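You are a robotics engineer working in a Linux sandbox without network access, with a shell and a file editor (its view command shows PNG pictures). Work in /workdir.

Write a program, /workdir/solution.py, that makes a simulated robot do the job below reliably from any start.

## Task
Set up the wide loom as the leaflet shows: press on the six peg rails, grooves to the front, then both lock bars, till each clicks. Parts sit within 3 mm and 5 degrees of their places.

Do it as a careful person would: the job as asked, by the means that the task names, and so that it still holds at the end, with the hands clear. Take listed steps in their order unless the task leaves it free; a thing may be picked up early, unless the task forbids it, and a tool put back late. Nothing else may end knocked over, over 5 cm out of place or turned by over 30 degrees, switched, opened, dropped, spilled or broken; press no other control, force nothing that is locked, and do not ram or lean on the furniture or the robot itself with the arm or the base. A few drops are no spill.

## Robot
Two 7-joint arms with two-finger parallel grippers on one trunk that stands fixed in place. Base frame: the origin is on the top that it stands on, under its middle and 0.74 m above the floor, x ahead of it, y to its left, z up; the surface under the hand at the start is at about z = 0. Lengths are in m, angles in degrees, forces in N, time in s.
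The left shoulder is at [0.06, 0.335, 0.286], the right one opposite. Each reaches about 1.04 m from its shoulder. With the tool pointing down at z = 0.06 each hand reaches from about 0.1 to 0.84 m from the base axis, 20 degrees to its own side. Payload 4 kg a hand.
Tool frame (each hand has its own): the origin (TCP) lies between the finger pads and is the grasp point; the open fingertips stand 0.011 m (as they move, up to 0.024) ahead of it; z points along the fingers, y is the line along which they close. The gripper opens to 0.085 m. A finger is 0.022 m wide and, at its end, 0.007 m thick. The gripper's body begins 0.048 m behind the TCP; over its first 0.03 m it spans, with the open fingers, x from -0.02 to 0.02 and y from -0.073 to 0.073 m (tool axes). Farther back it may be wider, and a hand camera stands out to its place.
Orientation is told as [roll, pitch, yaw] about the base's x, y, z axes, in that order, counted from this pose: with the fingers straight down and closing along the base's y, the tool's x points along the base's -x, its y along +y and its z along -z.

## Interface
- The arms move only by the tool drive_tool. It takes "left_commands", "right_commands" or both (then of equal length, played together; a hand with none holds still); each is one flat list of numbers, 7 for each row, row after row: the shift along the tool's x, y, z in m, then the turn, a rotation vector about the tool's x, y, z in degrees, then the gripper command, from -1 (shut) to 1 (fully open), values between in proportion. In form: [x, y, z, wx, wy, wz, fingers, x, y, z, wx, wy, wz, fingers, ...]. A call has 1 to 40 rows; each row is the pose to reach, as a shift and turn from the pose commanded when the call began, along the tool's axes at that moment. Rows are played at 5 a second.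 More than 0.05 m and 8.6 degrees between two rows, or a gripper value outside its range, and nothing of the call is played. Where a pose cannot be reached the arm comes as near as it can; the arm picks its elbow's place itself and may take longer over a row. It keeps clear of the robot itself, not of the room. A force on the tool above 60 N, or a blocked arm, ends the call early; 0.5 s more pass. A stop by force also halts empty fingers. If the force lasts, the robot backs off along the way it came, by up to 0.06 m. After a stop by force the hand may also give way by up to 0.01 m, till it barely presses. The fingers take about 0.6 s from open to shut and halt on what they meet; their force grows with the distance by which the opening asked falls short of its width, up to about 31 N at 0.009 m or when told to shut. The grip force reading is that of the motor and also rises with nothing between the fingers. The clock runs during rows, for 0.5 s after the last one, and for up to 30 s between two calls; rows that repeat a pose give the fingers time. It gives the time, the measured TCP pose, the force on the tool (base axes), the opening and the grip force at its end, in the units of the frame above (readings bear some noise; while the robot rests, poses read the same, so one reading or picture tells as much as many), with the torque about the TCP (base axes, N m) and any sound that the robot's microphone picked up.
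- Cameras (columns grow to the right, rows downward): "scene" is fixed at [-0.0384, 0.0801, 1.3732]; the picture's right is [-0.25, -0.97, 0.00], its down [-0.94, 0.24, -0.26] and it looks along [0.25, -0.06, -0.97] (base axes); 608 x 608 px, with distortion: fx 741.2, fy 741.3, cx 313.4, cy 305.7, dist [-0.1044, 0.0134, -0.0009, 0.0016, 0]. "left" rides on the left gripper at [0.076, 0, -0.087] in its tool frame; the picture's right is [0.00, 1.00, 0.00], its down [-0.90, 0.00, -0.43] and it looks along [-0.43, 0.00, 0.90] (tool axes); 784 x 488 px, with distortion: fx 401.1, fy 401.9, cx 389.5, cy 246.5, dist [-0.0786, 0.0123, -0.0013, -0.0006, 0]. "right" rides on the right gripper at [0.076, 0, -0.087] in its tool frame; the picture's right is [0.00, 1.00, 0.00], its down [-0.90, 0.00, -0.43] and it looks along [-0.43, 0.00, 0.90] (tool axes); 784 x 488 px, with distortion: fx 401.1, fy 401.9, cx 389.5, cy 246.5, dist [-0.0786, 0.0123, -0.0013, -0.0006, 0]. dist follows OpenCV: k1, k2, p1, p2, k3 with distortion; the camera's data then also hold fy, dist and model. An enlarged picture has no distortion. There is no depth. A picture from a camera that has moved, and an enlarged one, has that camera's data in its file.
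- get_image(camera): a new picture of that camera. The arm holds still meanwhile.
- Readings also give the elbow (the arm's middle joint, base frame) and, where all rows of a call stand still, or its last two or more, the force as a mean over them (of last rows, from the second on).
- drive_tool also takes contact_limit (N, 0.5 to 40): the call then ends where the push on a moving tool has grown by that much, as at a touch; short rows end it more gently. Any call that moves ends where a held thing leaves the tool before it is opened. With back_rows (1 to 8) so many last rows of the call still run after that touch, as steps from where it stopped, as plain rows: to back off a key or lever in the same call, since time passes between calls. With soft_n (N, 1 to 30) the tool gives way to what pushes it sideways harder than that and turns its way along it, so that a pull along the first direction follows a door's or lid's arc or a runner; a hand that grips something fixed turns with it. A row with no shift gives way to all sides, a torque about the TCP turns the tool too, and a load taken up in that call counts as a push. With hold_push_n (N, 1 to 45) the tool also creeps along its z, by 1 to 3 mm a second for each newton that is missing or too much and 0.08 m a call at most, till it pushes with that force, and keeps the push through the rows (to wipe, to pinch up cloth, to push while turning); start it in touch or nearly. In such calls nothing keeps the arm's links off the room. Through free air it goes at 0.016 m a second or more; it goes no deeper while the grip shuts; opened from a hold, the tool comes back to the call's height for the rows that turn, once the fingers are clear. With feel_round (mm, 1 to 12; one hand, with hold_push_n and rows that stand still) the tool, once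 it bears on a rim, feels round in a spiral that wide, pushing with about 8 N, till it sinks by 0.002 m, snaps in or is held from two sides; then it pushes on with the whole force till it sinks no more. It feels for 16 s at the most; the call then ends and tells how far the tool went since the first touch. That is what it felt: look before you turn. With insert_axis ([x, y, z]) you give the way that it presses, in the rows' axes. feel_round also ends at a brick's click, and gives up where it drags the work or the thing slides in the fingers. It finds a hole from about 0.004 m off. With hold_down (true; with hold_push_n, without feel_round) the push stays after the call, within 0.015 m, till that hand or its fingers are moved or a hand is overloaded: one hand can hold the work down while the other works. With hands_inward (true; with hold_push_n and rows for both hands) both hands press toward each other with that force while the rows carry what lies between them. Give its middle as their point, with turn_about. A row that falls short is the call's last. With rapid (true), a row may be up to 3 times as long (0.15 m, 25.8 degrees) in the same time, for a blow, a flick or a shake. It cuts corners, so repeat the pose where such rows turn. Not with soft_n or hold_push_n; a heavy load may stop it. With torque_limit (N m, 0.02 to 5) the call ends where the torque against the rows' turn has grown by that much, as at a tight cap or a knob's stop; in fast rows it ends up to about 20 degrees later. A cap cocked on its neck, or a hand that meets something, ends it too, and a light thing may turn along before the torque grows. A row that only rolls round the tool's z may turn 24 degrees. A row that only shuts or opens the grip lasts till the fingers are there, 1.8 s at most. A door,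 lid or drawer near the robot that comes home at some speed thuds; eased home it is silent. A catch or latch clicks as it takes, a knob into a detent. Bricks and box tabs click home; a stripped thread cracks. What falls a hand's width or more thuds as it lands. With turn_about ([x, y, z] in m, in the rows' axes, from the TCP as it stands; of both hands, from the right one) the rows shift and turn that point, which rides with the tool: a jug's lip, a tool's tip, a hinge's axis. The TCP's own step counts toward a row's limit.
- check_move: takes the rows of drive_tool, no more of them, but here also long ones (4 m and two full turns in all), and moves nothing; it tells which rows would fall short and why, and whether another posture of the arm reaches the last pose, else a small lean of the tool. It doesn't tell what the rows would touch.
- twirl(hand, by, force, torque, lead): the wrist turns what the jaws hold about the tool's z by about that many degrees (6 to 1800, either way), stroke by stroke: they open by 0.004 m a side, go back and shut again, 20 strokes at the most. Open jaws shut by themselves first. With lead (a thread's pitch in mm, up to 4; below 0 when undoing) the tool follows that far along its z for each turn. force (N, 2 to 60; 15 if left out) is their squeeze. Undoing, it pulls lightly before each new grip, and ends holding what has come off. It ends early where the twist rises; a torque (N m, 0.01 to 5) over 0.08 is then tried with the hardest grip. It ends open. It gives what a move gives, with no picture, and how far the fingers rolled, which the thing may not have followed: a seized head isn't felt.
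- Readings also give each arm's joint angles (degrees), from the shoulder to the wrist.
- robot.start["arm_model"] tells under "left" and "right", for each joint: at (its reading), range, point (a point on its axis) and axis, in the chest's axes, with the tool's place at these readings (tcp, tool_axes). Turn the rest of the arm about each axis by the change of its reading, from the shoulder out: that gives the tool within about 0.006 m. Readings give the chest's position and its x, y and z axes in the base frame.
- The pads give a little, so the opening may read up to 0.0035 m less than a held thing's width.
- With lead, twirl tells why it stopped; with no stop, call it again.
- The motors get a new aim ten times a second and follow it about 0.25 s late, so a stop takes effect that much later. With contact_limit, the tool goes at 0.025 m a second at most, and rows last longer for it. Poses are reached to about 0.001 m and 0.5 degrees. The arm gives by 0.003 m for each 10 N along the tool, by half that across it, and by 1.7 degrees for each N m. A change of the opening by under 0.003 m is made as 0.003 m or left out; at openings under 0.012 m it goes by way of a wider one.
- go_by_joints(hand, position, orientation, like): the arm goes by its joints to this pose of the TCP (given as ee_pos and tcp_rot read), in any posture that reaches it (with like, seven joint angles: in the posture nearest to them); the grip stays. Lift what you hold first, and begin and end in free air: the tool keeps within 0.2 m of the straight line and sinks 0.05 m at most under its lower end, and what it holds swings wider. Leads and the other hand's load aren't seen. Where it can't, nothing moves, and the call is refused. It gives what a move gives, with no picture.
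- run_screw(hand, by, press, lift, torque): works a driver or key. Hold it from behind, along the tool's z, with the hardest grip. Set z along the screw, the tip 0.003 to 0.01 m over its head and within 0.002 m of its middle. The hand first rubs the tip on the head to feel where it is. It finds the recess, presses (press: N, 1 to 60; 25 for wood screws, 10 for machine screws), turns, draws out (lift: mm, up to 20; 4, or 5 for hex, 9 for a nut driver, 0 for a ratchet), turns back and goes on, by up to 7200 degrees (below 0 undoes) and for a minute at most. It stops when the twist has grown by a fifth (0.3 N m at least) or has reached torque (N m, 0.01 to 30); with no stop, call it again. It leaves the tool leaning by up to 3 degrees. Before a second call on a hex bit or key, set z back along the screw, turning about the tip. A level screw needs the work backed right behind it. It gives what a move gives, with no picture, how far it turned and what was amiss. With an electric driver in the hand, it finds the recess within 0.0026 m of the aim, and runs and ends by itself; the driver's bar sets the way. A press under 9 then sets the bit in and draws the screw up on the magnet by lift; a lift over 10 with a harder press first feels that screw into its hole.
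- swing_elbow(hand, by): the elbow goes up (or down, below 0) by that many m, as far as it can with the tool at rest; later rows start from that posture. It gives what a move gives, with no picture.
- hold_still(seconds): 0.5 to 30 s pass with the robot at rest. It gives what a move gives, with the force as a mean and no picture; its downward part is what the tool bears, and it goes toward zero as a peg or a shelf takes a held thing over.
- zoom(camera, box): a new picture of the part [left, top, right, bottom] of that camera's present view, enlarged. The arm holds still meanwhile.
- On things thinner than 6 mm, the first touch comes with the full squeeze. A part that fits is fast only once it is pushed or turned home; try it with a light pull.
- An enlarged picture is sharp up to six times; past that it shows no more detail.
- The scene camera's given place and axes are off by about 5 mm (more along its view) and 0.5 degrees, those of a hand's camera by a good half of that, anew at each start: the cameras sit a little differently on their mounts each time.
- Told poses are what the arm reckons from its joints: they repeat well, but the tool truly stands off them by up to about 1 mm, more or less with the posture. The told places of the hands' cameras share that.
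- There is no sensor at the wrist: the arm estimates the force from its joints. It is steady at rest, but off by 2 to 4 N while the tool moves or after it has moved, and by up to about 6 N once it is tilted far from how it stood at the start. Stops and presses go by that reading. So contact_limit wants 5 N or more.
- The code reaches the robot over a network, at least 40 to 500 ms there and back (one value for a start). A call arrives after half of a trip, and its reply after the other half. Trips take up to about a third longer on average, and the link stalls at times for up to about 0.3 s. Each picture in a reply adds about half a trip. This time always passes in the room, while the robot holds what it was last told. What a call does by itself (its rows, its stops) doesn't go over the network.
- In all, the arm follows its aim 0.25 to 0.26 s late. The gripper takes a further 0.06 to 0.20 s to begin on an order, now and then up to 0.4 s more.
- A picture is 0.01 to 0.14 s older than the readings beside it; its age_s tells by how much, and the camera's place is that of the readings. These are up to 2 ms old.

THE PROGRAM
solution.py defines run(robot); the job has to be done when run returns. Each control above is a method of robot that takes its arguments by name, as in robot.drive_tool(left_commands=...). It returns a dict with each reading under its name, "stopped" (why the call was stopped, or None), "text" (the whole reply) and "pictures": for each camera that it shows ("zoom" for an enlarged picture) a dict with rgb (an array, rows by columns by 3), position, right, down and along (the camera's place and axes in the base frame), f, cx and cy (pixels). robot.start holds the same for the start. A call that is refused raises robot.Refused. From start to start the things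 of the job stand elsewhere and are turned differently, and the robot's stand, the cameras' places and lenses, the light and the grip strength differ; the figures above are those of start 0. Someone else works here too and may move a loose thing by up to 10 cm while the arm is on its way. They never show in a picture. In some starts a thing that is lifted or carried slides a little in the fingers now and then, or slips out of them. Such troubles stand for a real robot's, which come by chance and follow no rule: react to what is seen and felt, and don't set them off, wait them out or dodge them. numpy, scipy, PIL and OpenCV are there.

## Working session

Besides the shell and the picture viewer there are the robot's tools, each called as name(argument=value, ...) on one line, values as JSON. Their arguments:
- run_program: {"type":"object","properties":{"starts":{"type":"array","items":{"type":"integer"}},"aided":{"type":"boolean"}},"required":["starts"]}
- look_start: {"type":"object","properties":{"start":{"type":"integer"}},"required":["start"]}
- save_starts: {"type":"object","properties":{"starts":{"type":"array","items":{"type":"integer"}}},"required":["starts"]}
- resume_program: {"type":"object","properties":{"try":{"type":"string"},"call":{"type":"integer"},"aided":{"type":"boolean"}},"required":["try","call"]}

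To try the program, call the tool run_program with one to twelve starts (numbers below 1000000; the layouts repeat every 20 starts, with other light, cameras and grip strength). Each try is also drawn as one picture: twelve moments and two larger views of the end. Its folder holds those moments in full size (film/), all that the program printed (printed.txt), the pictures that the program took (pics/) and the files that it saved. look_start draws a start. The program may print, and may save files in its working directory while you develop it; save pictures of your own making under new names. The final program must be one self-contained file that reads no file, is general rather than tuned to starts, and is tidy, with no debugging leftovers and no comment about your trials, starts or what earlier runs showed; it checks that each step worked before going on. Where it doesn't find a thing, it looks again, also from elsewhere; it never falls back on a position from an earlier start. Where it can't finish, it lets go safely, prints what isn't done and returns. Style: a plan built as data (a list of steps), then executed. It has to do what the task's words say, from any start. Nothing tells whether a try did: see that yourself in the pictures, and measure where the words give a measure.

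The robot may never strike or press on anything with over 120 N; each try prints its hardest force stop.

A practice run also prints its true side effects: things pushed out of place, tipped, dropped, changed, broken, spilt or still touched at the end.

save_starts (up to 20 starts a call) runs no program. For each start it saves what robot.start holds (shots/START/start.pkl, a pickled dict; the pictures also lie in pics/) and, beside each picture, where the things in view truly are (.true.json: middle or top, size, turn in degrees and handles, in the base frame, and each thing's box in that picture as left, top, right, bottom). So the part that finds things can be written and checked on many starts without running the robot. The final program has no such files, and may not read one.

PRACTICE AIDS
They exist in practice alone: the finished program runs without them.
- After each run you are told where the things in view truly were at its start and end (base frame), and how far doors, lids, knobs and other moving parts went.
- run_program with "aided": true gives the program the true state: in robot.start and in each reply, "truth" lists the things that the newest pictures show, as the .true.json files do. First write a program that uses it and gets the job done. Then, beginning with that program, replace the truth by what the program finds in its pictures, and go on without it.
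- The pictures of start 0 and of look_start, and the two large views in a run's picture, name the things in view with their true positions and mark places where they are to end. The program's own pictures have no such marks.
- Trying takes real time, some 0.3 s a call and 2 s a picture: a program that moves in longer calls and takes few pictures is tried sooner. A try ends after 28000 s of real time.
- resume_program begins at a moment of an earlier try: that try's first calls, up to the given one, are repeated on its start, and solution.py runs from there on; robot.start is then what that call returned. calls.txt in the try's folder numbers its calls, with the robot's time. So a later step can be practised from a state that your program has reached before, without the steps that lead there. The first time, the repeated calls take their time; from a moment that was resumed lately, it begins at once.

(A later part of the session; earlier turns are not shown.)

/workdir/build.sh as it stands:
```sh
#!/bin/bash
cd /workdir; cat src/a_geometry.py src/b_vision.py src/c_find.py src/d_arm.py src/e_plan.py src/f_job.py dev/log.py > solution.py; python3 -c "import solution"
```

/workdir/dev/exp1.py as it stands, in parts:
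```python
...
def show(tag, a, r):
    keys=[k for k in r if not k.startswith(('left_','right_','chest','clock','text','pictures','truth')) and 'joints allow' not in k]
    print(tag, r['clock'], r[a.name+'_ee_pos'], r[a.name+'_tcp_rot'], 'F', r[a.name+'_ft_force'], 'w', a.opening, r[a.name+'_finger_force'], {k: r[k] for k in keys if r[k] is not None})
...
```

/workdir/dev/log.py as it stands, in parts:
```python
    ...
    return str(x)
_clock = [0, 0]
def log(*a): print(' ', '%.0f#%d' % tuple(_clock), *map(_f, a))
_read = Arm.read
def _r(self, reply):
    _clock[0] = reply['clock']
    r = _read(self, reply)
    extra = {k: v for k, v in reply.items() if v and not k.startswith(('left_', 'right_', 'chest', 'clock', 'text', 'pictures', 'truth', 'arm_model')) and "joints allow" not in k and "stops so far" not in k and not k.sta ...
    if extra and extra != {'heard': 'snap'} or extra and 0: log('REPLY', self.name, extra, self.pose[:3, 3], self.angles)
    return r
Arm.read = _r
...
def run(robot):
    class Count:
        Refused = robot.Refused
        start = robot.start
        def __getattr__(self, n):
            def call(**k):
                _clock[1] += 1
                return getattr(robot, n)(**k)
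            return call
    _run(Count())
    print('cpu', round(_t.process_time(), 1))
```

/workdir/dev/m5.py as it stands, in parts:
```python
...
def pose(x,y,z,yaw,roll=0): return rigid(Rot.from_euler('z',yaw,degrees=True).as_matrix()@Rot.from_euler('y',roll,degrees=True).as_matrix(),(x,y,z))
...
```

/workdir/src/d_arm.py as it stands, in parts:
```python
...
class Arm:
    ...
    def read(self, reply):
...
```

run_program(starts=[0,1,3])

```text
start 0: the program ran to its end; ended at 549 s after 270 calls; force stops 0; side effects: none; picture: runs/012_start0/film.png
truly, at the start (base frame, m): wide loom plate middle [0.286, -0.018, 0.017], turned -95.0 degrees; pink peg rail middle [0.308, 0.177, 0.019], turned -93.0 degrees; blue peg rail middle [0.316, 0.307, 0.019], turned -93.0 degrees; pink peg rail middle [0.33, -0.293, 0.014], turned -100.0 degrees; blue peg rail middle [0.312, 0.242, 0.019], turned -93.0 degrees; pink peg rail middle [0.33, -0.215, 0.019], turned -91.0 degrees; blue peg rail middle [0.327, -0.345, 0.019], turned -91.0 degrees; purple lock bar middle [0.445, 0.234, 0.021], turned -93.0 degrees; purple lock bar middle [0.462, -0.283, 0.021], turned -91.0 degrees; wide loom leaflet middle [0.606, -0.05, 0.133], turned -91.0 degrees; right rail board middle [0.357, -0.281, 0.004], turned -91.0 degrees; left rail board middle [0.34, 0.24, 0.004], turned -93.0 degrees
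truly, at the end (base frame, m): wide loom plate middle [0.287, -0.018, 0.017], turned -95.0 degrees; pink peg rail middle [0.293, 0.057, 0.027], turned -95.0 degrees; blue peg rail middle [0.291, 0.027, 0.027], turned -95.0 degrees; pink peg rail middle [0.284, -0.063, 0.027], turned -94.0 degrees; blue peg rail middle [0.286, -0.033, 0.027], turned -95.0 degrees; pink peg rail middle [0.288, -0.003, 0.027], turned -95.0 degrees; blue peg rail middle [0.281, -0.093, 0.027], turned -95.0 degrees; purple lock bar middle [0.205, -0.011, 0.033], turned -95.0 degrees; purple lock bar middle [0.37, -0.024, 0.033], turned -95.0 degrees; yellow tie-dyed t-shirt middle [0.306, 0.521, 0.034], its own corners (two of the hem, then the upper outer ends) [[0.385, 0.529, 0.002], [0.314, 0.518, 0.001], [0.257, 0.619, 0.001], [0.36, 0.445, 0.001]], the middle of its top edge [0.218, 0.545, 0.008], 20% lying open; right rail board middle [0.357, -0.281, 0.004], turned -91.0 degrees
e [m0.90 q0.53 n1683] <286.2 -17.6 16.3|y-94.6 p-0.1 r-0.0>
  455#226 line up 1.43 <0.3 -1.4 45.9|y-0.1 p0.3 r0.1>
  458#228 load [m0.98 q0.29 n280] <0.1 0.3 -0.3|y0.0 p-0.4 r0.0> 0.01
  458#228 plate [m0.84 q0.67 n1557] <286.1 -17.6 16.3|y-94.6 p-0.0 r-0.1>
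  458#228 line up 1.33 <0.6 -0.2 19.0|y0.4 p-0.1 r-0.3>
  460#230 load [m0.98 q0.28 n282] <-0.1 0.4 -0.0|y-0.1 p0.3 r0.0> 0.01
  460#230 plate [m0.85 q0.66 n1543] <286.2 -17.4 16.2|y-94.6 p0.0 r-0.1>
  460#230 line up 0.77 <-0.5 -0.1 18.7|y-0.2 p0.2 r0.2>
  466#232 press -0.4 [-0.5, 0.5, 1.5] 6
  468#233 press -0 [-1.2, 0.5, 6.3] 6
  471#234 press -0 [-0.9, 1.2, 9.0] 6
  474#235 press 0.1 [-1.4, 2.2, 13.6] 6
  477#236 press 0.2 [-1.8, 3.3, 18.5] 6
  478#237 press 1.3 [-2.0, 4.4, 21.4] 7
front lock bar: clicked home
  495#244 examining [m1.00 q0.16 n316] <0.0 2.6 7.4|y0.3 p3.2 r2.0>
  499#246 examining [m0.97 q0.15 n396] <-2.7 3.2 7.8|y1.0 p2.4 r-1.7>
  499#246 examined purple 2 0 <462.0 -282.9 8.0|y-1.0 p0.0 r0.0>
  503#248 pick right [m1.00 q0.08 n365] <-0.0 0.0 -0.1|y0.0 p0.0 r-0.0> <0.0 14.1 38.0|y-90.0 p0.0 r-173.0> 0.01 0.9671 1.193
  508#251 grip 0.01 [0.0009, 0.0006, 0.0005] [0.4, 0.2, -1.0]
  513#254 load [m0.97 q0.14 n296] <0.0 -0.6 -1.2|y0.0 p0.4 r0.0> 0.01
  513#254 plate [m0.87 q0.43 n1621] <287.3 -18.3 16.0|y-94.7 p-0.3 r0.1>
  513#254 line up 1.76 <-1.7 0.6 47.4|y-0.1 p0.6 r-0.5>
  516#256 load [m0.98 q0.14 n287] <0.4 0.2 -0.3|y-0.0 p-0.0 r0.0> 0.01
  516#256 plate [m0.85 q0.51 n1560] <287.4 -18.2 15.8|y-94.7 p-0.2 r0.1>
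  516#256 line up 0.27 <-0.0 -0.3 19.1|y-0.0 p-0.2 r0.1>
  522#258 press -0.9 [-1.1, 0.5, 2.4] 7
  524#259 press -0.8 [-1.6, 0.3, 5.7] 7
  527#260 press -0.7 [-2.3, -0.4, 10.1] 7
  530#261 press -0.7 [-3.1, -1.4, 14.5] 7
  533#262 press -0.6 [-3.9, -2.5, 18.5] 7
  535#263 press 0.2 [-4.8, -3.1, 24.4] 8
back lock bar: clicked home
  541#268 plate [m0.93 q0.31 n1830] <287.2 -17.9 16.0|y-94.5 p-0.1 r0.1>
pink rail in lane 1: in place (0.0 mm, 0.2 degrees off)
blue rail in lane 2: in place (0.2 mm, 0.2 degrees off)
pink rail in lane 3: in place (0.1 mm, 0.1 degrees off)
blue rail in lane 4: in place (0.3 mm, 0.3 degrees off)
pink rail in lane 5: in place (0.2 mm, 0.2 degrees off)
blue rail in lane 6: in place (0.2 mm, 0.1 degrees off)
front lock bar: in place (0.4 mm, 0.3 degrees off)
back lock bar: in place (0.2 mm, 0.6 degrees off)
  547#269 straighten right [-21.3, 14.9, 5.9, 106.5, -1.6, 58.7, 1.6] <399.6 -495.0 219.4|y153.9 p0.2 r180.0> True
The loom is set up.
cpu 13.9

start 1: the program ran to its end; ended at 503 s after 263 calls; force stops 0; side effects: none; picture: runs/012_start1/film.png
truly, at the start (base frame, m): wide loom plate middle [0.228, 0.022, 0.017], turned -93.0 degrees; pink peg rail middle [0.242, 0.227, 0.019], turned -101.0 degrees; blue peg rail middle [0.267, 0.355, 0.019], turned -101.0 degrees; pink peg rail middle [0.282, -0.264, 0.019], turned -85.0 degrees; blue peg rail middle [0.254, 0.291, 0.019], turned -101.0 degrees; pink peg rail middle [0.276, -0.199, 0.019], turned -85.0 degrees; blue peg rail middle [0.287, -0.329, 0.019], turned -85.0 degrees; purple lock bar middle [0.385, 0.266, 0.021], turned -101.0 degrees; purple lock bar middle [0.414, -0.253, 0.021], turned -85.0 degrees; wide loom leaflet middle [0.567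, 0.0, 0.133], turned -91.0 degrees; left rail board middle [0.282, 0.286, 0.004], turned -101.0 degrees; right rail board middle [0.31, -0.262, 0.004], turned -85.0 degrees; yellow tie-dyed t-shirt middle [0.256, 0.571, 0.034], its own corners (two of the hem, then the upper outer ends) [[0.336, 0.579, 0.002], [0.264, 0.568, 0.001], [0.207, 0.669, 0.001], [0.311, 0.495, 0.001]], the middle of its top edge [0.168, 0.595, 0.008], 20% lying open
truly, at the end (base frame, m): wide loom plate middle [0.229, 0.022, 0.017], turned -93.0 degrees; pink peg rail middle [0.233, 0.097, 0.027], turned -93.0 degrees; blue peg rail middle [0.232, 0.067, 0.027], turned -93.0 degrees; pink peg rail middle [0.227, -0.023, 0.027], turned -93.0 degrees; blue peg rail middle [0.228, 0.007, 0.027], turned -93.0 degrees; pink peg rail middle [0.23, 0.037, 0.027], turned -93.0 degrees; blue peg rail middle [0.225, -0.053, 0.027], turned -93.0 degrees; purple lock bar middle [0.146, 0.026, 0.033], turned -93.0 degrees; purple lock bar middle [0.312, 0.017, 0.033], turned -93.0 degrees; yellow tie-dyed t-shirt middle [0.256, 0.571, 0.034], its own corners (two of the hem, then the upper outer ends) [[0.336, 0.579, 0.002], [0.264, 0.568, 0.001], [0.207, 0.669, 0.001], [0.311, 0.495, 0.001]], the middle of its top edge [0.168, 0.595, 0.008], 20% lying open; right rail board middle [0.31, -0.262, 0.004], turned -85.0 degrees; left rail board middle [0.282, 0.286, 0.004], turned -101.0 degrees
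18 grip 0.0099 [0.0002, -0.0005, 0.0002] [-1.2, -1.4, 1.2]
  417#221 load [m0.96 q0.25 n267] <-0.8 -0.8 -0.3|y0.1 p-0.1 r-0.0> 0.0099
  417#221 plate [m0.90 q0.48 n1695] <230.3 20.6 16.2|y-93.1 p0.0 r-0.1>
  417#221 line up 1.98 <-0.0 -2.0 46.9|y-0.2 p-0.0 r0.1>
  419#223 load [m0.97 q0.24 n265] <-0.1 0.0 -0.0|y0.1 p0.2 r-0.0> 0.0099
  419#223 plate [m0.90 q0.49 n1558] <230.1 20.3 16.4|y-93.0 p0.0 r-0.2>
  419#223 line up 1.25 <-1.1 -0.3 18.3|y0.1 p-0.0 r0.3>
  421#225 load [m0.96 q0.23 n263] <0.3 0.3 -0.2|y-0.1 p-0.2 r0.0> 0.0099
  421#225 plate [m0.90 q0.50 n1566] <229.8 20.2 16.2|y-93.1 p0.0 r-0.2>
  421#225 line up 0.32 <0.0 0.0 19.5|y0.2 p-0.2 r-0.1>
  427#227 press -0.4 [-1.0, -0.8, 2.2] 6
  430#228 press -0.3 [-1.3, 0.0, 7.8] 6
  432#229 press -0.2 [-1.5, 0.9, 13.5] 6
  435#230 press -0.1 [-1.6, 1.8, 19.1] 6
  436#231 press 1 [-1.9, 2.4, 22.1] 7
front lock bar: clicked home
  453#238 examining [m1.00 q0.06 n309] <0.7 -0.5 -0.4|y-0.0 p0.1 r0.3>
  457#240 examining [m0.99 q0.14 n355] <0.4 0.0 -0.3|y-0.0 p-0.1 r-1.1>
  457#240 examined purple 2 0 <414.8 -252.7 8.0|y4.7 p0.0 r0.0>
  461#242 pick right [m0.96 q0.21 n347] <-0.0 0.0 -0.0|y0.0 p0.0 r-0.0> <0.0 14.1 38.0|y-90.0 p0.0 r-173.0> 0.01 0.9671 1.172
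  466#245 grip 0.0099 [-0.0001, 0.0, -0.0] [2.3, 0.1, -2.8]
  471#248 load [m0.98 q0.12 n279] <-0.4 -0.7 -1.1|y0.1 p0.2 r0.0> 0.0099
  471#248 plate [m0.90 q0.36 n1658] <229.0 22.2 15.8|y-93.3 p-0.1 r0.0>
  471#248 line up 2.49 <0.5 -2.5 47.5|y0.3 p0.2 r-0.3>
  474#250 load [m0.97 q0.22 n279] <0.1 0.3 0.1|y-0.1 p-0.4 r-0.0> 0.0099
  474#250 plate [m0.86 q0.48 n1585] <229.0 22.3 15.6|y-93.3 p-0.2 r0.1>
  474#250 line up 0.9 <0.5 0.0 19.6|y0.2 p-0.3 r0.1>
  479#252 press -0.9 [-0.5, -0.8, 1.9] 7
  482#253 press -0.8 [-0.8, -1.7, 7.0] 7
  485#254 press -0.7 [-1.4, -2.9, 11.5] 7
  488#255 press -0.7 [-2.0, -3.9, 16.0] 7
  490#256 press -0.6 [-2.5, -4.9, 20.2] 7
  491#257 press 0.3 [-3.0, -5.1, 22.0] 8
back lock bar: clicked home
  498#262 plate [m0.91 q0.35 n1811] <229.2 22.2 15.8|y-93.3 p-0.1 r0.1>
pink rail in lane 1: in place (0.1 mm, 0.0 degrees off)
blue rail in lane 2: in place (0.2 mm, 0.2 degrees off)
pink rail in lane 3: in place (0.1 mm, 0.1 degrees off)
blue rail in lane 4: in place (0.2 mm, 0.5 degrees off)
pink rail in lane 5: in place (0.1 mm, 0.0 degrees off)
blue rail in lane 6: in place (0.1 mm, 0.2 degrees off)
front lock bar: in place (0.3 mm, 0.2 degrees off)
back lock bar: in place (0.2 mm, 0.6 degrees off)
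The loom is set up.
cpu 13.9

start 3: the program ran to its end; ended at 494 s after 266 calls; force stops 0; side effects: none; picture: runs/012_start3/film.png
truly, at the start (base frame, m): wide loom plate middle [0.274, 0.019, 0.017], turned -96.0 degrees; pink peg rail middle [0.267, 0.208, 0.019], turned -88.0 degrees; blue peg rail middle [0.263, 0.338, 0.019], turned -88.0 degrees; pink peg rail middle [0.274, -0.25, 0.019], turned -90.0 degrees; blue peg rail middle [0.265, 0.273, 0.019], turned -88.0 degrees; pink peg rail middle [0.274, -0.185, 0.019], turned -90.0 degrees; blue peg rail middle [0.274, -0.315, 0.019], turned -90.0 degrees; purple lock bar middle [0.398, 0.277, 0.021], turned -88.0 degrees; purple lock bar middle [0.407, -0.25, 0.021], turned -90.0 degrees; wide loom leaflet middle [0.557, 0.062, 0.133], turned -90.0 degrees; left rail board middle [0.293, 0.274, 0.004], turned -88.0 degrees; right rail board middle [0.302, -0.25, 0.004], turned -90.0 degrees
truly, at the end (base frame, m): wide loom plate middle [0.274, 0.019, 0.017], turned -96.0 degrees; pink peg rail middle [0.283, 0.093, 0.027], turned -96.0 degrees; blue peg rail middle [0.279, 0.064, 0.027], turned -96.0 degrees; pink peg rail middle [0.269, -0.026, 0.027], turned -96.0 degrees; blue peg rail middle [0.273, 0.004, 0.027], turned -96.0 degrees; pink peg rail middle [0.276, 0.034, 0.027], turned -96.0 degrees; blue peg rail middle [0.266, -0.056, 0.027], turned -96.0 degrees; purple lock bar middle [0.192, 0.028, 0.033], turned -96.0 degrees; purple lock bar middle [0.357, 0.01, 0.033], turned -96.0 degrees; yellow tie-dyed t-shirt middle [0.256, 0.571, 0.034], its own corners (two of the hem, then the upper outer ends) [[0.335, 0.579, 0.002], [0.264, 0.568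, 0.001], [0.207, 0.669, 0.001], [0.31, 0.495, 0.001]], the middle of its top edge [0.168, 0.595, 0.008], 20% lying open; right rail board middle [0.302, -0.25, 0.004], turned -90.0 degrees
05#222 plate [m0.89 q0.57 n1727] <276.4 18.2 16.1|y-96.8 p0.0 r-0.1>
  405#222 line up 2.24 <2.1 -0.2 48.0|y0.1 p-0.9 r-0.0>
  408#224 load [m0.96 q0.37 n285] <0.1 0.3 -0.1|y-0.1 p1.7 r0.0> 0.01
  408#224 plate [m0.85 q0.64 n1584] <276.3 18.2 16.0|y-96.8 p0.1 r-0.1>
  408#224 line up 1.21 <-0.4 -0.4 19.4|y-0.5 p1.4 r0.0>
  409#226 load [m0.93 q0.45 n286] <-0.0 0.1 0.1|y0.0 p0.2 r-0.0> 0.01
  409#226 plate [m0.89 q0.58 n1575] <276.3 17.9 16.3|y-96.7 p0.0 r-0.1>
  409#226 line up 0.44 <-0.4 0.3 18.2|y0.0 p0.5 r0.1>
  415#228 press -0.8 [-0.5, 0.3, 0.6] 6
  418#229 press -0.4 [-0.8, 1.3, 6.3] 6
  420#230 press -0.3 [-0.8, 1.8, 12.1] 6
  423#231 press 0 [-1.5, 2.9, 17.5] 6
  425#232 press 0.9 [-1.7, 3.2, 20.3] 7
front lock bar: clicked home
  441#239 examining [m1.00 q0.04 n305] <0.2 -0.2 0.0|y0.0 p0.0 r0.3>
  444#241 examining [m0.98 q0.11 n346] <0.0 -0.6 -0.6|y-0.0 p-0.1 r-1.0>
  444#241 examined purple 2 0 <406.4 -249.2 8.0|y0.0 p0.0 r0.0>
  448#243 pick right [m0.99 q0.27 n337] <0.2 -0.3 -0.0|y0.0 p0.0 r0.0> <0.0 14.1 38.0|y-90.0 p0.0 r-173.0> 0.01 0.9671 1.159
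  454#246 grip 0.01 [0.0004, 0.0001, -0.0007] [0.8, 0.6, 0.7]
  458#249 load [m0.99 q0.15 n273] <-0.3 -0.4 -1.1|y0.1 p0.2 r-0.0> 0.01
  458#249 plate [m0.89 q0.48 n1578] <273.7 19.2 15.8|y-96.5 p-0.1 r-0.0>
  458#249 line up 1.47 <0.9 -1.5 47.5|y-0.0 p0.2 r-0.1>
  460#251 load [m0.98 q0.30 n274] <-0.1 0.3 -0.0|y0.0 p0.0 r0.0> 0.01
  460#251 plate [m0.85 q0.58 n1497] <273.8 19.3 15.6|y-96.5 p-0.2 r0.0>
  460#251 line up 0.12 <0.0 -0.0 19.1|y0.0 p0.2 r-0.2>
  466#253 press -0.2 [0.3, 0.2, 0.6] 7
  469#254 press -0.1 [0.3, -1.3, 5.0] 7
  472#255 press 0 [-0.2, -2.2, 9.2] 7
  474#256 press 0 [-1.1, -3.5, 13.2] 7
  477#257 press 0.1 [-2.0, -4.4, 17.4] 7
  478#258 press 0.2 [-2.8, -5.1, 21.3] 7
  480#259 press 1.1 [-5.4, -5.9, 24.1] 8
back lock bar: clicked home
  486#264 plate [m0.91 q0.37 n1772] <273.8 19.3 15.6|y-96.5 p-0.1 r0.1>
pink rail in lane 1: in place (0.2 mm, 0.1 degrees off)
blue rail in lane 2: in place (0.1 mm, 0.1 degrees off)
pink rail in lane 3: in place (0.2 mm, 0.2 degrees off)
blue rail in lane 4: in place (0.1 mm, 0.7 degrees off)
pink rail in lane 5: in place (0.1 mm, 0.1 degrees off)
blue rail in lane 6: in place (0.2 mm, 0.2 degrees off)
front lock bar: in place (0.2 mm, 0.2 degrees off)
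back lock bar: in place (0.1 mm, 0.5 degrees off)
  491#265 straighten right [-11.5, 13.4, 12.4, 108.4, -3.3, 58.5, 3.9] <401.1 -463.6 220.8|y158.6 p0.0 r-180.0> True
The loom is set up.
cpu 13.5
```

```bash
cd /workdir; for s in 0 1 3; do echo == $s; dev/show.sh 012_start$s | grep -E "^[a-z]|REPLY|straighten|board|mount" | grep -v "in place" | cut -c1-190; done
python3 - <<'EOF'
p='/workdir/dev/log.py'; s=open(p).read()
s=s.replace("def log(*a): print(' ', '%.0f#%d' % tuple(_clock), *map(_f, a))","""import builtins as _b
def _file(*a):
    if _clock[1]:
        with open('log.txt', 'a') as f: _b.print(*a, file=f)
    elif not _quiet: _b.print(*a)
_quiet = False
def log(*a): _file(' ', '%.0f#%d' % tuple(_clock), *map(_f, a))
def print(*a):
    _file(*a)
    if _clock[1] and not any(k in str(a[0]) for k in ('clicked home', ': in place')): _b.print(str(a[0])[:170], *a[1:])""")
open(p,'w').write(s)
EOF
cat > dev/show.sh <<'EOF'
#!/bin/bash
# usage: show.sh run [from] [to]
f=$(find /workdir/runs/$1 -name log.txt | head -1); [ -z "$f" ] && f=/workdir/runs/$1/printed.txt
sed -e "s/, 'stopped in row[^}]*}/}/" -e 's/; the commanded pose[^}]*}/}/' -e 's/; the commanded pose.*)$/)/' $f | cut -c1-${W:-200} | sed -n "${2:-1},${3:-9999}p"
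EOF
```

```text
== 0
  8#3 straighten left [-43.1, 20.5, 17.6, 98.8, -7.1, 61.3, 7.3] <298.9 680.6 220.4|y-124.3 p0.2 r-179.5> True
  31#14 mount right <-2.4 3.5 5.2|y0.1 p-0.1 r-0.2> <286.2 -18.0 16.0|y-94.6 p0.0 r0.0> 0.4934
  39#18 board [m0.97 q0.73 n335] <357.5 -280.9 8.0|y-91.0 p-0.0 r0.0>
  53#23 straighten left [6.9, 56.4, -90.6, 110.9, 57.8, 78.8, 47.0] <270.9 19.9 160.4|y18.2 p-0.1 r-179.7> True
  67#30 mount left <-2.7 1.9 6.7|y0.3 p0.1 r0.2> <285.3 -17.1 16.0|y-94.7 p0.0 r0.0> 0.6996
  67#30 straighten left [83.2, 24.3, 34.1, 114.8, -18.8, 46.3, -86.8] <259.6 10.1 139.3|y-131.5 p-0.1 r179.9> True
  76#35 board [m0.91 q1.11 n349] <339.6 241.0 7.7|y-93.3 p0.0 r-0.1>
pink rail in lane 1: clicked home
  133#65 straighten left [-41.1, 21.3, 20.2, 98.2, -8.2, 62.2, 8.4] <300.0 680.6 219.3|y-124.5 p0.1 r179.7> True
pink rail in lane 3: clicked home
standing up a pink part
  209#105 straighten right [-2.6, 50.3, 50.9, 138.6, -56.4, 91.9, -161.0] <289.2 -237.8 139.8|y-90.9 p-0.1 r-120.2> True
pink rail in lane 5: clicked home
  283#136 straighten right [2.9, 17.1, 36.9, 106.6, -11.5, 60.2, 12.9] <402.6 -495.0 219.6|y154.3 p0.1 r179.8> True
blue rail in lane 2: clicked home
blue rail in lane 4: clicked home
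blue rail in lane 6: clicked home
front lock bar: clicked home
back lock bar: clicked home
  547#269 straighten right [-21.3, 14.9, 5.9, 106.5, -1.6, 58.7, 1.6] <399.6 -495.0 219.4|y153.9 p0.2 r180.0> True
cpu 13.9
== 1
  8#3 straighten left [-37.1, 21.4, 25.8, 98.5, -10.4, 62.4, 10.6] <300.1 679.9 220.1|y-124.4 p0.1 r179.9> True
  30#14 mount right <-1.6 1.9 -2.5|y0.0 p-0.1 r-0.1> <228.6 22.3 16.0|y-93.4 p0.0 r0.0> 0.3772
  39#18 board [m0.94 q1.51 n323] <310.0 -261.3 7.6|y-85.3 p0.1 r-0.1>
  53#23 straighten left [6.2, 53.8, -96.2, 121.9, 56.0, 76.1, 40.4] <213.4 58.5 160.1|y13.7 p-0.3 r179.9> True
  67#30 mount left <-0.9 0.5 -4.1|y0.1 p0.0 r0.2> <229.8 20.6 16.0|y-93.2 p0.0 r0.0> 0.516
  67#30 straighten left [88.8, 16.9, 31.9, 125.4, -13.7, 41.0, -91.3] <201.7 48.7 139.7|y-136.3 p0.0 r179.9> True
  76#35 board [m0.96 q0.79 n350] <282.7 285.2 7.6|y-100.8 p0.0 r-0.1>
  80#36 straighten right [-15.0, 13.7, 10.7, 107.9, -2.7, 58.3, 2.9] <399.1 -478.6 220.7|y156.1 p0.2 r-179.7> True
press on the pink rail in lane 1: a pink part is no longer where it was
  100#49 straighten left [-37.8, 21.5, 24.6, 98.3, -9.7, 62.5, 9.9] <299.9 680.0 219.4|y-124.4 p-0.1 r179.7> True
pink rail in lane 1: clicked home
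  148#74 straighten right [-2.6, 40.0, -76.1, 121.5, 47.2, 58.0, 85.2] <274.6 -88.7 139.6|y4.7 p-0.1 r-179.9> True
pink rail in lane 3: clicked home
  202#104 straighten right [16.7, 5.7, 30.5, 139.3, -4.7, 35.5, 22.5] <284.0 -374.3 139.7|y-175.0 p0.3 r-179.7> True
pink rail in lane 5: clicked home
blue rail in lane 2: clicked home
blue rail in lane 4: clicked home
blue rail in lane 6: clicked home
  392#208 straighten right [-12.5, 14.4, 14.3, 107.5, -4.3, 58.9, 5.2] <400.5 -479.3 219.3|y156.6 p-0.2 r179.8> True
front lock bar: clicked home
back lock bar: clicked home
cpu 13.9
== 3
  8#3 straighten left [-44.1, 20.5, 15.7, 98.7, -6.3, 61.3, 6.5] <300.8 679.8 220.2|y-124.6 p0.0 r-179.6> True
  30#14 mount right <1.6 2.2 -7.7|y-0.1 p-0.3 r-0.1> <273.0 19.6 16.0|y-96.5 p0.0 r0.0> 0.3796
  38#18 board [m0.77 q1.94 n311] <301.5 -249.3 7.7|y-90.0 p0.0 r-0.1>
  51#23 straighten left [1.9, 53.7, -92.6, 117.4, 56.0, 75.8, 44.3] <257.3 55.7 160.5|y19.7 p-0.2 r-179.8> True
  64#30 mount left <0.3 1.0 3.2|y0.1 p0.1 r0.0> <274.9 18.9 16.0|y-96.7 p0.0 r0.0> 0.7337
  64#30 straighten left [82.1, 19.7, 32.5, 121.2, -15.3, 43.2, -89.9] <245.8 46.4 140.6|y-129.9 p-0.1 r180.0> True
  73#35 board [m0.74 q2.54 n383] <294.3 274.4 8.0|y-88.5 p0.0 r-0.1>
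  78#36 straighten left [-48.4, 20.4, 10.2, 98.3, -4.2, 61.5, 4.4] <299.7 679.9 220.8|y-124.5 p0.2 r-179.9> True
  86#41 straighten right [-13.5, 13.3, 9.8, 108.5, -2.2, 58.4, 2.4] <399.5 -464.6 220.8|y158.2 p0.4 r-180.0> True
pink rail in lane 1: clicked home
press on the pink rail in lane 3: a pink part is not under the hand as expected
press on the pink rail in lane 3: a pink part is no longer where it was
pink rail in lane 3: clicked home
pink rail in lane 5: clicked home
blue rail in lane 2: clicked home
blue rail in lane 4: clicked home
blue rail in lane 6: clicked home
front lock bar: clicked home
back lock bar: clicked home
  491#265 straighten right [-11.5, 13.4, 12.4, 108.4, -3.3, 58.5, 3.9] <401.1 -463.6 220.8|y158.6 p0.0 r-180.0> True
cpu 13.5
```

View /workdir/runs/012_start0/film.png

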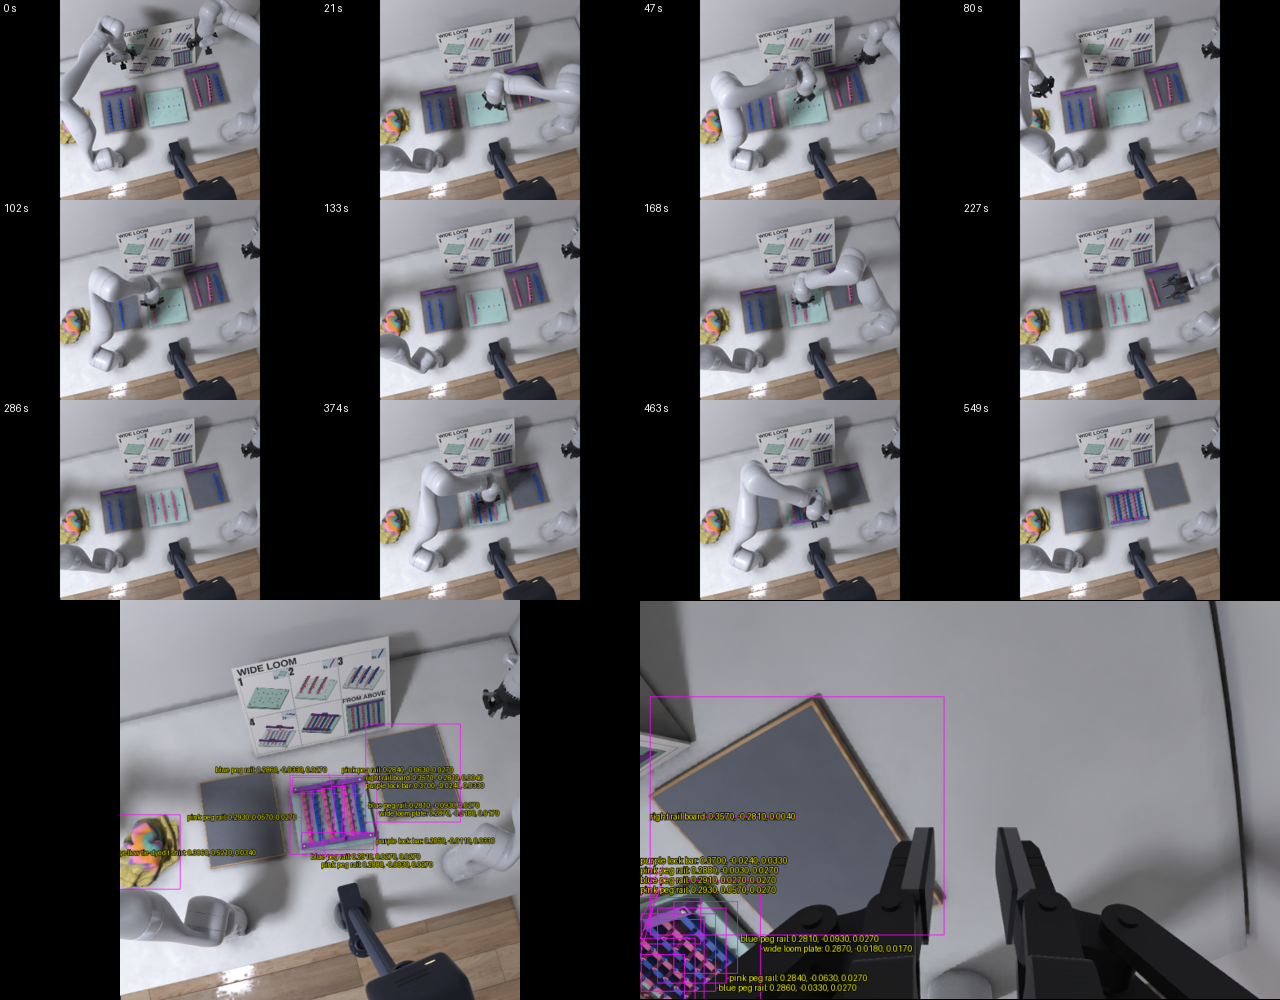

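```bash
cd /workdir && python3 - <<'EOF'
p='/workdir/dev/log.py'; s=open(p).read()
s=s.replace("    r = _read(self, reply)\n","    r = _read(self, reply)\n    if self.name == 'right': _elbow[0] = min(_elbow[0], reply['right_elbow'][1])\n    _elbow[1] = min(_elbow[1], reply[self.name + '_elbow'][2])\n")
s=s.replace("_clock = [0, 0]","_clock = [0, 0]; _elbow = [9, 9]")
s=s.replace("print('cpu', round(_t.process_time(), 1))","print('cpu', round(_t.process_time(), 1), 'elbow', _elbow)")
open(p,'w').write(s)
EOF
./build.sh
```

```text
(no output)
```

run_program(starts=[2,6,10,13,15,17])

```text
start 2: the program ran to its end; ended at 1033 s after 501 calls; force stops 0; side effects: pressed on wallx- with the arm or base; picture: runs/013_start2/film.png
truly, at the start (base frame, m): wide loom plate middle [0.292, -0.021, 0.017], turned -82.0 degrees; pink peg rail middle [0.318, 0.175, 0.019], turned -87.0 degrees; blue peg rail middle [0.311, 0.305, 0.019], turned -87.0 degrees; pink peg rail middle [0.319, -0.284, 0.019], turned -89.0 degrees; blue peg rail middle [0.315, 0.24, 0.019], turned -87.0 degrees; pink peg rail middle [0.317, -0.219, 0.019], turned -89.0 degrees; blue peg rail middle [0.307, -0.341, 0.014], turned 91.0 degrees; purple lock bar middle [0.448, 0.247, 0.021], turned -87.0 degrees; purple lock bar middle [0.452, -0.281, 0.021], turned -89.0 degrees; right rail board middle [0.347, -0.283, 0.004], turned -89.0 degrees; wide loom leaflet middle [0.61, 0.009, 0.133], turned -93.0 degrees; left rail board middle [0.343, 0.242, 0.004], turned -87.0 degrees
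truly, at the end (base frame, m): wide loom plate middle [0.292, -0.02, 0.017], turned -82.0 degrees; pink peg rail middle [0.282, 0.054, 0.027], turned -82.0 degrees; blue peg rail middle [0.286, 0.024, 0.027], turned -82.0 degrees; pink peg rail middle [0.298, -0.065, 0.027], turned -82.0 degrees; blue peg rail middle [0.294, -0.035, 0.027], turned -82.0 degrees; pink peg rail middle [0.29, -0.005, 0.027], turned -82.0 degrees; blue peg rail middle [0.302, -0.095, 0.027], turned -82.0 degrees; purple lock bar middle [0.375, -0.009, 0.033], turned -82.0 degrees; purple lock bar middle [0.21, -0.031, 0.033], turned -82.0 degrees; yellow tie-dyed t-shirt middle [0.306, 0.521, 0.034], its own corners (two of the hem, then the upper outer ends) [[0.385, 0.529, 0.002], [0.314, 0.518, 0.001], [0.257, 0.619, 0.001], [0.36, 0.445, 0.001]], the middle of its top edge [0.218, 0.545, 0.008], 20% lying open; right rail board middle [0.347, -0.283, 0.004], turned -89.0 degrees
press on the blue rail in lane 2: a blue part is not under the hand as expected
press on the blue rail in lane 2: a blue part is no longer where it was
standing up a blue part
press on the blue rail in lane 6: the right arm was stopped in row 7 (right hand): the arm was blocked (upper arm on something outside); the commanded pose is now the mea
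standing up a blue part
press on the blue rail in lane 6: the right arm fell short
standing up a blue part
press on the blue rail in lane 6: the right arm fell short
standing up a blue part
press on the blue rail in lane 6: the right arm fell short
standing up a blue part
press on the blue rail in lane 6: the right arm fell short
standing up a blue part
press on the blue rail in lane 6: the blue part slipped out of the fingers
press on the blue rail in lane 6: the fingers met something on the way down
press on the blue rail in lane 6: the fingers met something on the way down
press on the blue rail in lane 6: the fingers met something on the way down
press on the blue rail in lane 6: the fingers met something on the way down
The loom is set up.
cpu 26.2 elbow [-0.6642, 0.386]

start 6: the program ran to its end; ended at 667 s after 310 calls; force stops 0; side effects: none; picture: runs/013_start6/film.png
truly, at the start (base frame, m): wide loom plate middle [0.297, 0.219, 0.017], turned -2.0 degrees; pink peg rail middle [0.304, 0.4, 0.019], turned -83.0 degrees; blue peg rail middle [0.289, 0.529, 0.019], turned -83.0 degrees; pink peg rail middle [0.327, -0.023, 0.019], turned -85.0 degrees; blue peg rail middle [0.296, 0.464, 0.019], turned -83.0 degrees; pink peg rail middle [0.322, 0.041, 0.019], turned -85.0 degrees; blue peg rail middle [0.332, -0.088, 0.019], turned -85.0 degrees; purple lock bar middle [0.428, 0.48, 0.021], turned -83.0 degrees; purple lock bar middle [0.459, -0.013, 0.021], turned -85.0 degrees; right rail board middle [0.355, -0.021, 0.004], turned -85.0 degrees; yellow tie-dyed t-shirt middle [0.306, 0.771, 0.034], its own corners (two of the hem, then the upper outer ends) [[0.386, 0.779, 0.002], [0.314, 0.768, 0.001], [0.257,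 0.869, 0.001], [0.361, 0.695, 0.001]], the middle of its top edge [0.218, 0.795, 0.008], 20% lying open; left rail board middle [0.324, 0.468, 0.004], turned -83.0 degrees; wide loom leaflet middle [0.62, 0.225, 0.133], turned -90.0 degrees
truly, at the end (base frame, m): wide loom plate middle [0.297, 0.219, 0.017], turned -2.0 degrees; pink peg rail middle [0.282, 0.219, 0.027], turned -2.0 degrees; blue peg rail middle [0.312, 0.218, 0.027], turned -2.0 degrees; pink peg rail middle [0.222, 0.222, 0.027], turned -2.0 degrees; blue peg rail middle [0.372, 0.216, 0.027], turned -2.0 degrees; pink peg rail middle [0.342, 0.217, 0.027], turned -2.0 degrees; blue peg rail middle [0.252, 0.22, 0.027], turned -2.0 degrees; purple lock bar middle [0.3, 0.302, 0.033], turned -2.0 degrees; purple lock bar middle [0.294, 0.136, 0.033], turned -2.0 degrees; yellow tie-dyed t-shirt middle [0.306, 0.771, 0.034], its own corners (two of the hem, then the upper outer ends) [[0.386, 0.779, 0.002], [0.314, 0.768, 0.001], [0.257, 0.869, 0.001], [0.361, 0.695, 0.001]], the middle of its top edge [0.218, 0.795, 0.008], 20% lying open; left rail board middle [0.324, 0.468, 0.004], turned -83.0 degrees; right rail board middle [0.355, -0.021, 0.004], turned -85.0 degrees
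moving a pink part to a better place
press on the pink rail in lane 3: a pink part is not under the hand as expected
moving a pink part to a better place
moving a blue part to a better place
press on the blue rail in lane 6: a blue part is not under the hand as expected
press on the blue rail in lane 6: a blue part is no longer where it was
The loom is set up.
cpu 21.1 elbow [-0.3711, 0.435]

start 10: the program ran to its end; ended at 519 s after 274 calls; force stops 0; side effects: none; picture: runs/013_start10/film.png
truly, at the start (base frame, m): wide loom plate middle [0.213, 0.077, 0.017], turned -84.0 degrees; pink peg rail middle [0.27, 0.27, 0.019], turned -83.0 degrees; blue peg rail middle [0.254, 0.399, 0.019], turned -83.0 degrees; pink peg rail middle [0.269, -0.22, 0.019], turned -91.0 degrees; blue peg rail middle [0.262, 0.335, 0.019], turned -83.0 degrees; pink peg rail middle [0.27, -0.155, 0.019], turned -91.0 degrees; blue peg rail middle [0.269, -0.285, 0.019], turned -91.0 degrees; purple lock bar middle [0.394, 0.351, 0.021], turned -83.0 degrees; purple lock bar middle [0.402, -0.222, 0.021], turned -91.0 degrees; wide loom leaflet middle [0.55, 0.01, 0.133], turned -91.0 degrees; left rail board middle [0.29, 0.338, 0.004], turned -83.0 degrees; right rail board middle [0.297, -0.221, 0.004], turned -91.0 degrees
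truly, at the end (base frame, m): wide loom plate middle [0.211, 0.053, 0.017], turned -76.0 degrees; pink peg rail middle [0.208, 0.067, 0.027], turned -76.0 degrees; blue peg rail middle [0.2, 0.096, 0.027], turned -76.0 degrees; pink peg rail middle [0.222, 0.009, 0.027], turned -76.0 degrees; blue peg rail middle [0.215, 0.038, 0.027], turned -76.0 degrees; pink peg rail middle [0.193, 0.125, 0.027], turned -76.0 degrees; blue peg rail middle [0.229, -0.02, 0.027], turned -76.0 degrees; purple lock bar middle [0.292, 0.072, 0.033], turned -76.0 degrees; purple lock bar middle [0.13, 0.033, 0.033], turned -76.0 degrees; yellow tie-dyed t-shirt middle [0.256, 0.621, 0.034], its own corners (two of the hem, then the upper outer ends) [[0.335, 0.629, 0.002], [0.264, 0.618, 0.001], [0.207, 0.719, 0.001], [0.31, 0.545, 0.001]], the middle of its top edge [0.168, 0.645, 0.008], 20% lying open; right rail board middle [0.297, -0.221, 0.004], turned -91.0 degrees; left rail board middle [0.29, 0.338, 0.004], turned -83.0 degrees
press on the blue rail in lane 2: a blue part is no longer where it was
press on the blue rail in lane 4: the blue part is not in the fingers as it was taken
The loom is set up.
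cpu 19.6 elbow [-0.3891, 0.5389]

start 13: the program ran to its end; ended at 594 s after 296 calls; force stops 0; side effects: none; picture: runs/013_start13/film.png
truly, at the start (base frame, m): wide loom plate middle [0.311, 0.023, 0.017], turned 2.0 degrees; pink peg rail middle [0.276, 0.201, 0.019], turned -89.0 degrees; blue peg rail middle [0.273, 0.331, 0.019], turned -89.0 degrees; pink peg rail middle [0.283, -0.243, 0.019], turned -82.0 degrees; blue peg rail middle [0.274, 0.266, 0.019], turned -89.0 degrees; pink peg rail middle [0.269, -0.164, 0.014], turned -93.0 degrees; blue peg rail middle [0.292, -0.307, 0.019], turned -82.0 degrees; purple lock bar middle [0.407, 0.269, 0.021], turned -89.0 degrees; purple lock bar middle [0.414, -0.225, 0.021], turned -82.0 degrees; wide loom leaflet middle [0.57, 0.025, 0.133], turned -90.0 degrees; left rail board middle [0.302, 0.267, 0.004], turned -89.0 degrees; right rail board middle [0.31, -0.239, 0.004], turned -82.0 degrees
truly, at the end (base frame, m): wide loom plate middle [0.312, 0.023, 0.017], turned 2.0 degrees; pink peg rail middle [0.357, 0.025, 0.027], turned 2.0 degrees; blue peg rail middle [0.387, 0.026, 0.027], turned 3.0 degrees; pink peg rail middle [0.297, 0.023, 0.027], turned 2.0 degrees; blue peg rail middle [0.327, 0.024, 0.027], turned 3.0 degrees; pink peg rail middle [0.237, 0.02, 0.027], turned 2.0 degrees; blue peg rail middle [0.267, 0.021, 0.027], turned 2.0 degrees; purple lock bar middle [0.308, 0.106, 0.033], turned 2.0 degrees; purple lock bar middle [0.315, -0.06, 0.033], turned -178.0 degrees; yellow tie-dyed t-shirt middle [0.256, 0.571, 0.034], its own corners (two of the hem, then the upper outer ends) [[0.336, 0.579, 0.002], [0.264, 0.568, 0.001], [0.207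, 0.669, 0.001], [0.311, 0.495, 0.001]], the middle of its top edge [0.168, 0.595, 0.008], 20% lying open; right rail board middle [0.31, -0.239, 0.004], turned -82.0 degrees
standing up a pink part
The loom is set up.
cpu 18.7 elbow [-0.466, 0.4141]

start 15: the program ran to its end; ended at 544 s after 268 calls; force stops 0; side effects: none; picture: runs/013_start15/film.png
truly, at the start (base frame, m): wide loom plate middle [0.371, 0.174, 0.017], turned 97.0 degrees; pink peg rail middle [0.33, 0.364, 0.019], turned -87.0 degrees; blue peg rail middle [0.323, 0.494, 0.019], turned -87.0 degrees; pink peg rail middle [0.317, -0.08, 0.019], turned -90.0 degrees; blue peg rail middle [0.326, 0.429, 0.019], turned -87.0 degrees; pink peg rail middle [0.317, -0.015, 0.019], turned -90.0 degrees; blue peg rail middle [0.317, -0.145, 0.019], turned -90.0 degrees; purple lock bar middle [0.459, 0.436, 0.021], turned -87.0 degrees; purple lock bar middle [0.45, -0.08, 0.021], turned -90.0 degrees; left rail board middle [0.354, 0.43, 0.004], turned -87.0 degrees; right rail board middle [0.345, -0.08, 0.004], turned -90.0 degrees; wide loom leaflet middle [0.616, 0.176, 0.133], turned -89.0 degrees; yellow tie-dyed t-shirt middle [0.306, 0.721, 0.034], its own corners (two of the hem, then the upper outer ends) [[0.385, 0.729, 0.002], [0.314, 0.718, 0.001], [0.257, 0.819, 0.001], [0.36, 0.645, 0.001]], the middle of its top edge [0.218, 0.745, 0.008], 20% lying open
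truly, at the end (base frame, m): wide loom plate middle [0.371, 0.174, 0.017], turned 97.0 degrees; pink peg rail middle [0.366, 0.219, 0.027], turned 97.0 degrees; blue peg rail middle [0.362, 0.248, 0.027], turned 97.0 degrees; pink peg rail middle [0.379, 0.099, 0.027], turned 97.0 degrees; blue peg rail middle [0.369, 0.189, 0.027], turned 97.0 degrees; pink peg rail middle [0.372, 0.159, 0.027], turned 97.0 degrees; blue peg rail middle [0.376, 0.129, 0.027], turned 97.0 degrees; purple lock bar middle [0.453, 0.183, 0.033], turned -83.0 degrees; purple lock bar middle [0.288, 0.164, 0.033], turned -83.0 degrees; yellow tie-dyed t-shirt middle [0.306, 0.721, 0.034], its own corners (two of the hem, then the upper outer ends) [[0.385, 0.729, 0.002], [0.314, 0.718, 0.001], [0.257, 0.819, 0.001], [0.36, 0.645, 0.001]], the middle of its top edge [0.218, 0.745, 0.008], 20% lying open; left rail board middle [0.354, 0.43, 0.004], turned -87.0 degrees; right rail board middle [0.345, -0.08, 0.004], turned -90.0 degrees
The loom is set up.
cpu 13.4 elbow [-0.3688, 0.487]

start 17: the program ran to its end; ended at 566 s after 258 calls; force stops 0; side effects: none; picture: runs/013_start17/film.png
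truly, at the start (base frame, m): wide loom plate middle [0.26, -0.024, 0.017], turned 167.0 degrees; pink peg rail middle [0.313, 0.174, 0.019], turned -89.0 degrees; blue peg rail middle [0.311, 0.304, 0.019], turned -89.0 degrees; pink peg rail middle [0.327, -0.285, 0.019], turned -92.0 degrees; blue peg rail middle [0.312, 0.239, 0.019], turned -89.0 degrees; pink peg rail middle [0.33, -0.22, 0.019], turned -92.0 degrees; blue peg rail middle [0.325, -0.35, 0.019], turned -92.0 degrees; purple lock bar middle [0.445, 0.241, 0.021], turned -89.0 degrees; purple lock bar middle [0.46, -0.29, 0.021], turned -92.0 degrees; wide loom leaflet middle [0.605, -0.01, 0.133], turned -89.0 degrees; left rail board middle [0.34, 0.24, 0.004], turned -89.0 degrees; right rail board middle [0.355, -0.286, 0.004], turned -92.0 degrees
truly, at the end (base frame, m): wide loom plate middle [0.26, -0.024, 0.017], turned 167.0 degrees; pink peg rail middle [0.216, -0.014, 0.027], turned 167.0 degrees; blue peg rail middle [0.187, -0.008, 0.027], turned 167.0 degrees; pink peg rail middle [0.333, -0.041, 0.027], turned 167.0 degrees; blue peg rail middle [0.245, -0.021, 0.027], turned 167.0 degrees; pink peg rail middle [0.275, -0.028, 0.027], turned 167.0 degrees; blue peg rail middle [0.304, -0.034, 0.027], turned 167.0 degrees; purple lock bar middle [0.278, 0.056, 0.033], turned -13.0 degrees; purple lock bar middle [0.242, -0.105, 0.033], turned 167.0 degrees; yellow tie-dyed t-shirt middle [0.306, 0.521, 0.034], its own corners (two of the hem, then the upper outer ends) [[0.385, 0.529, 0.002], [0.314, 0.518, 0.001], [0.257, 0.619, 0.001], [0.36, 0.445, 0.001]], the middle of its top edge [0.218, 0.545, 0.008], 20% lying open; right rail board middle [0.355, -0.286, 0.004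], turned -92.0 degrees
press on the blue rail in lane 4: the blue part slipped out of the fingers
The loom is set up.
cpu 14.3 elbow [-0.5551, 0.5239]
```

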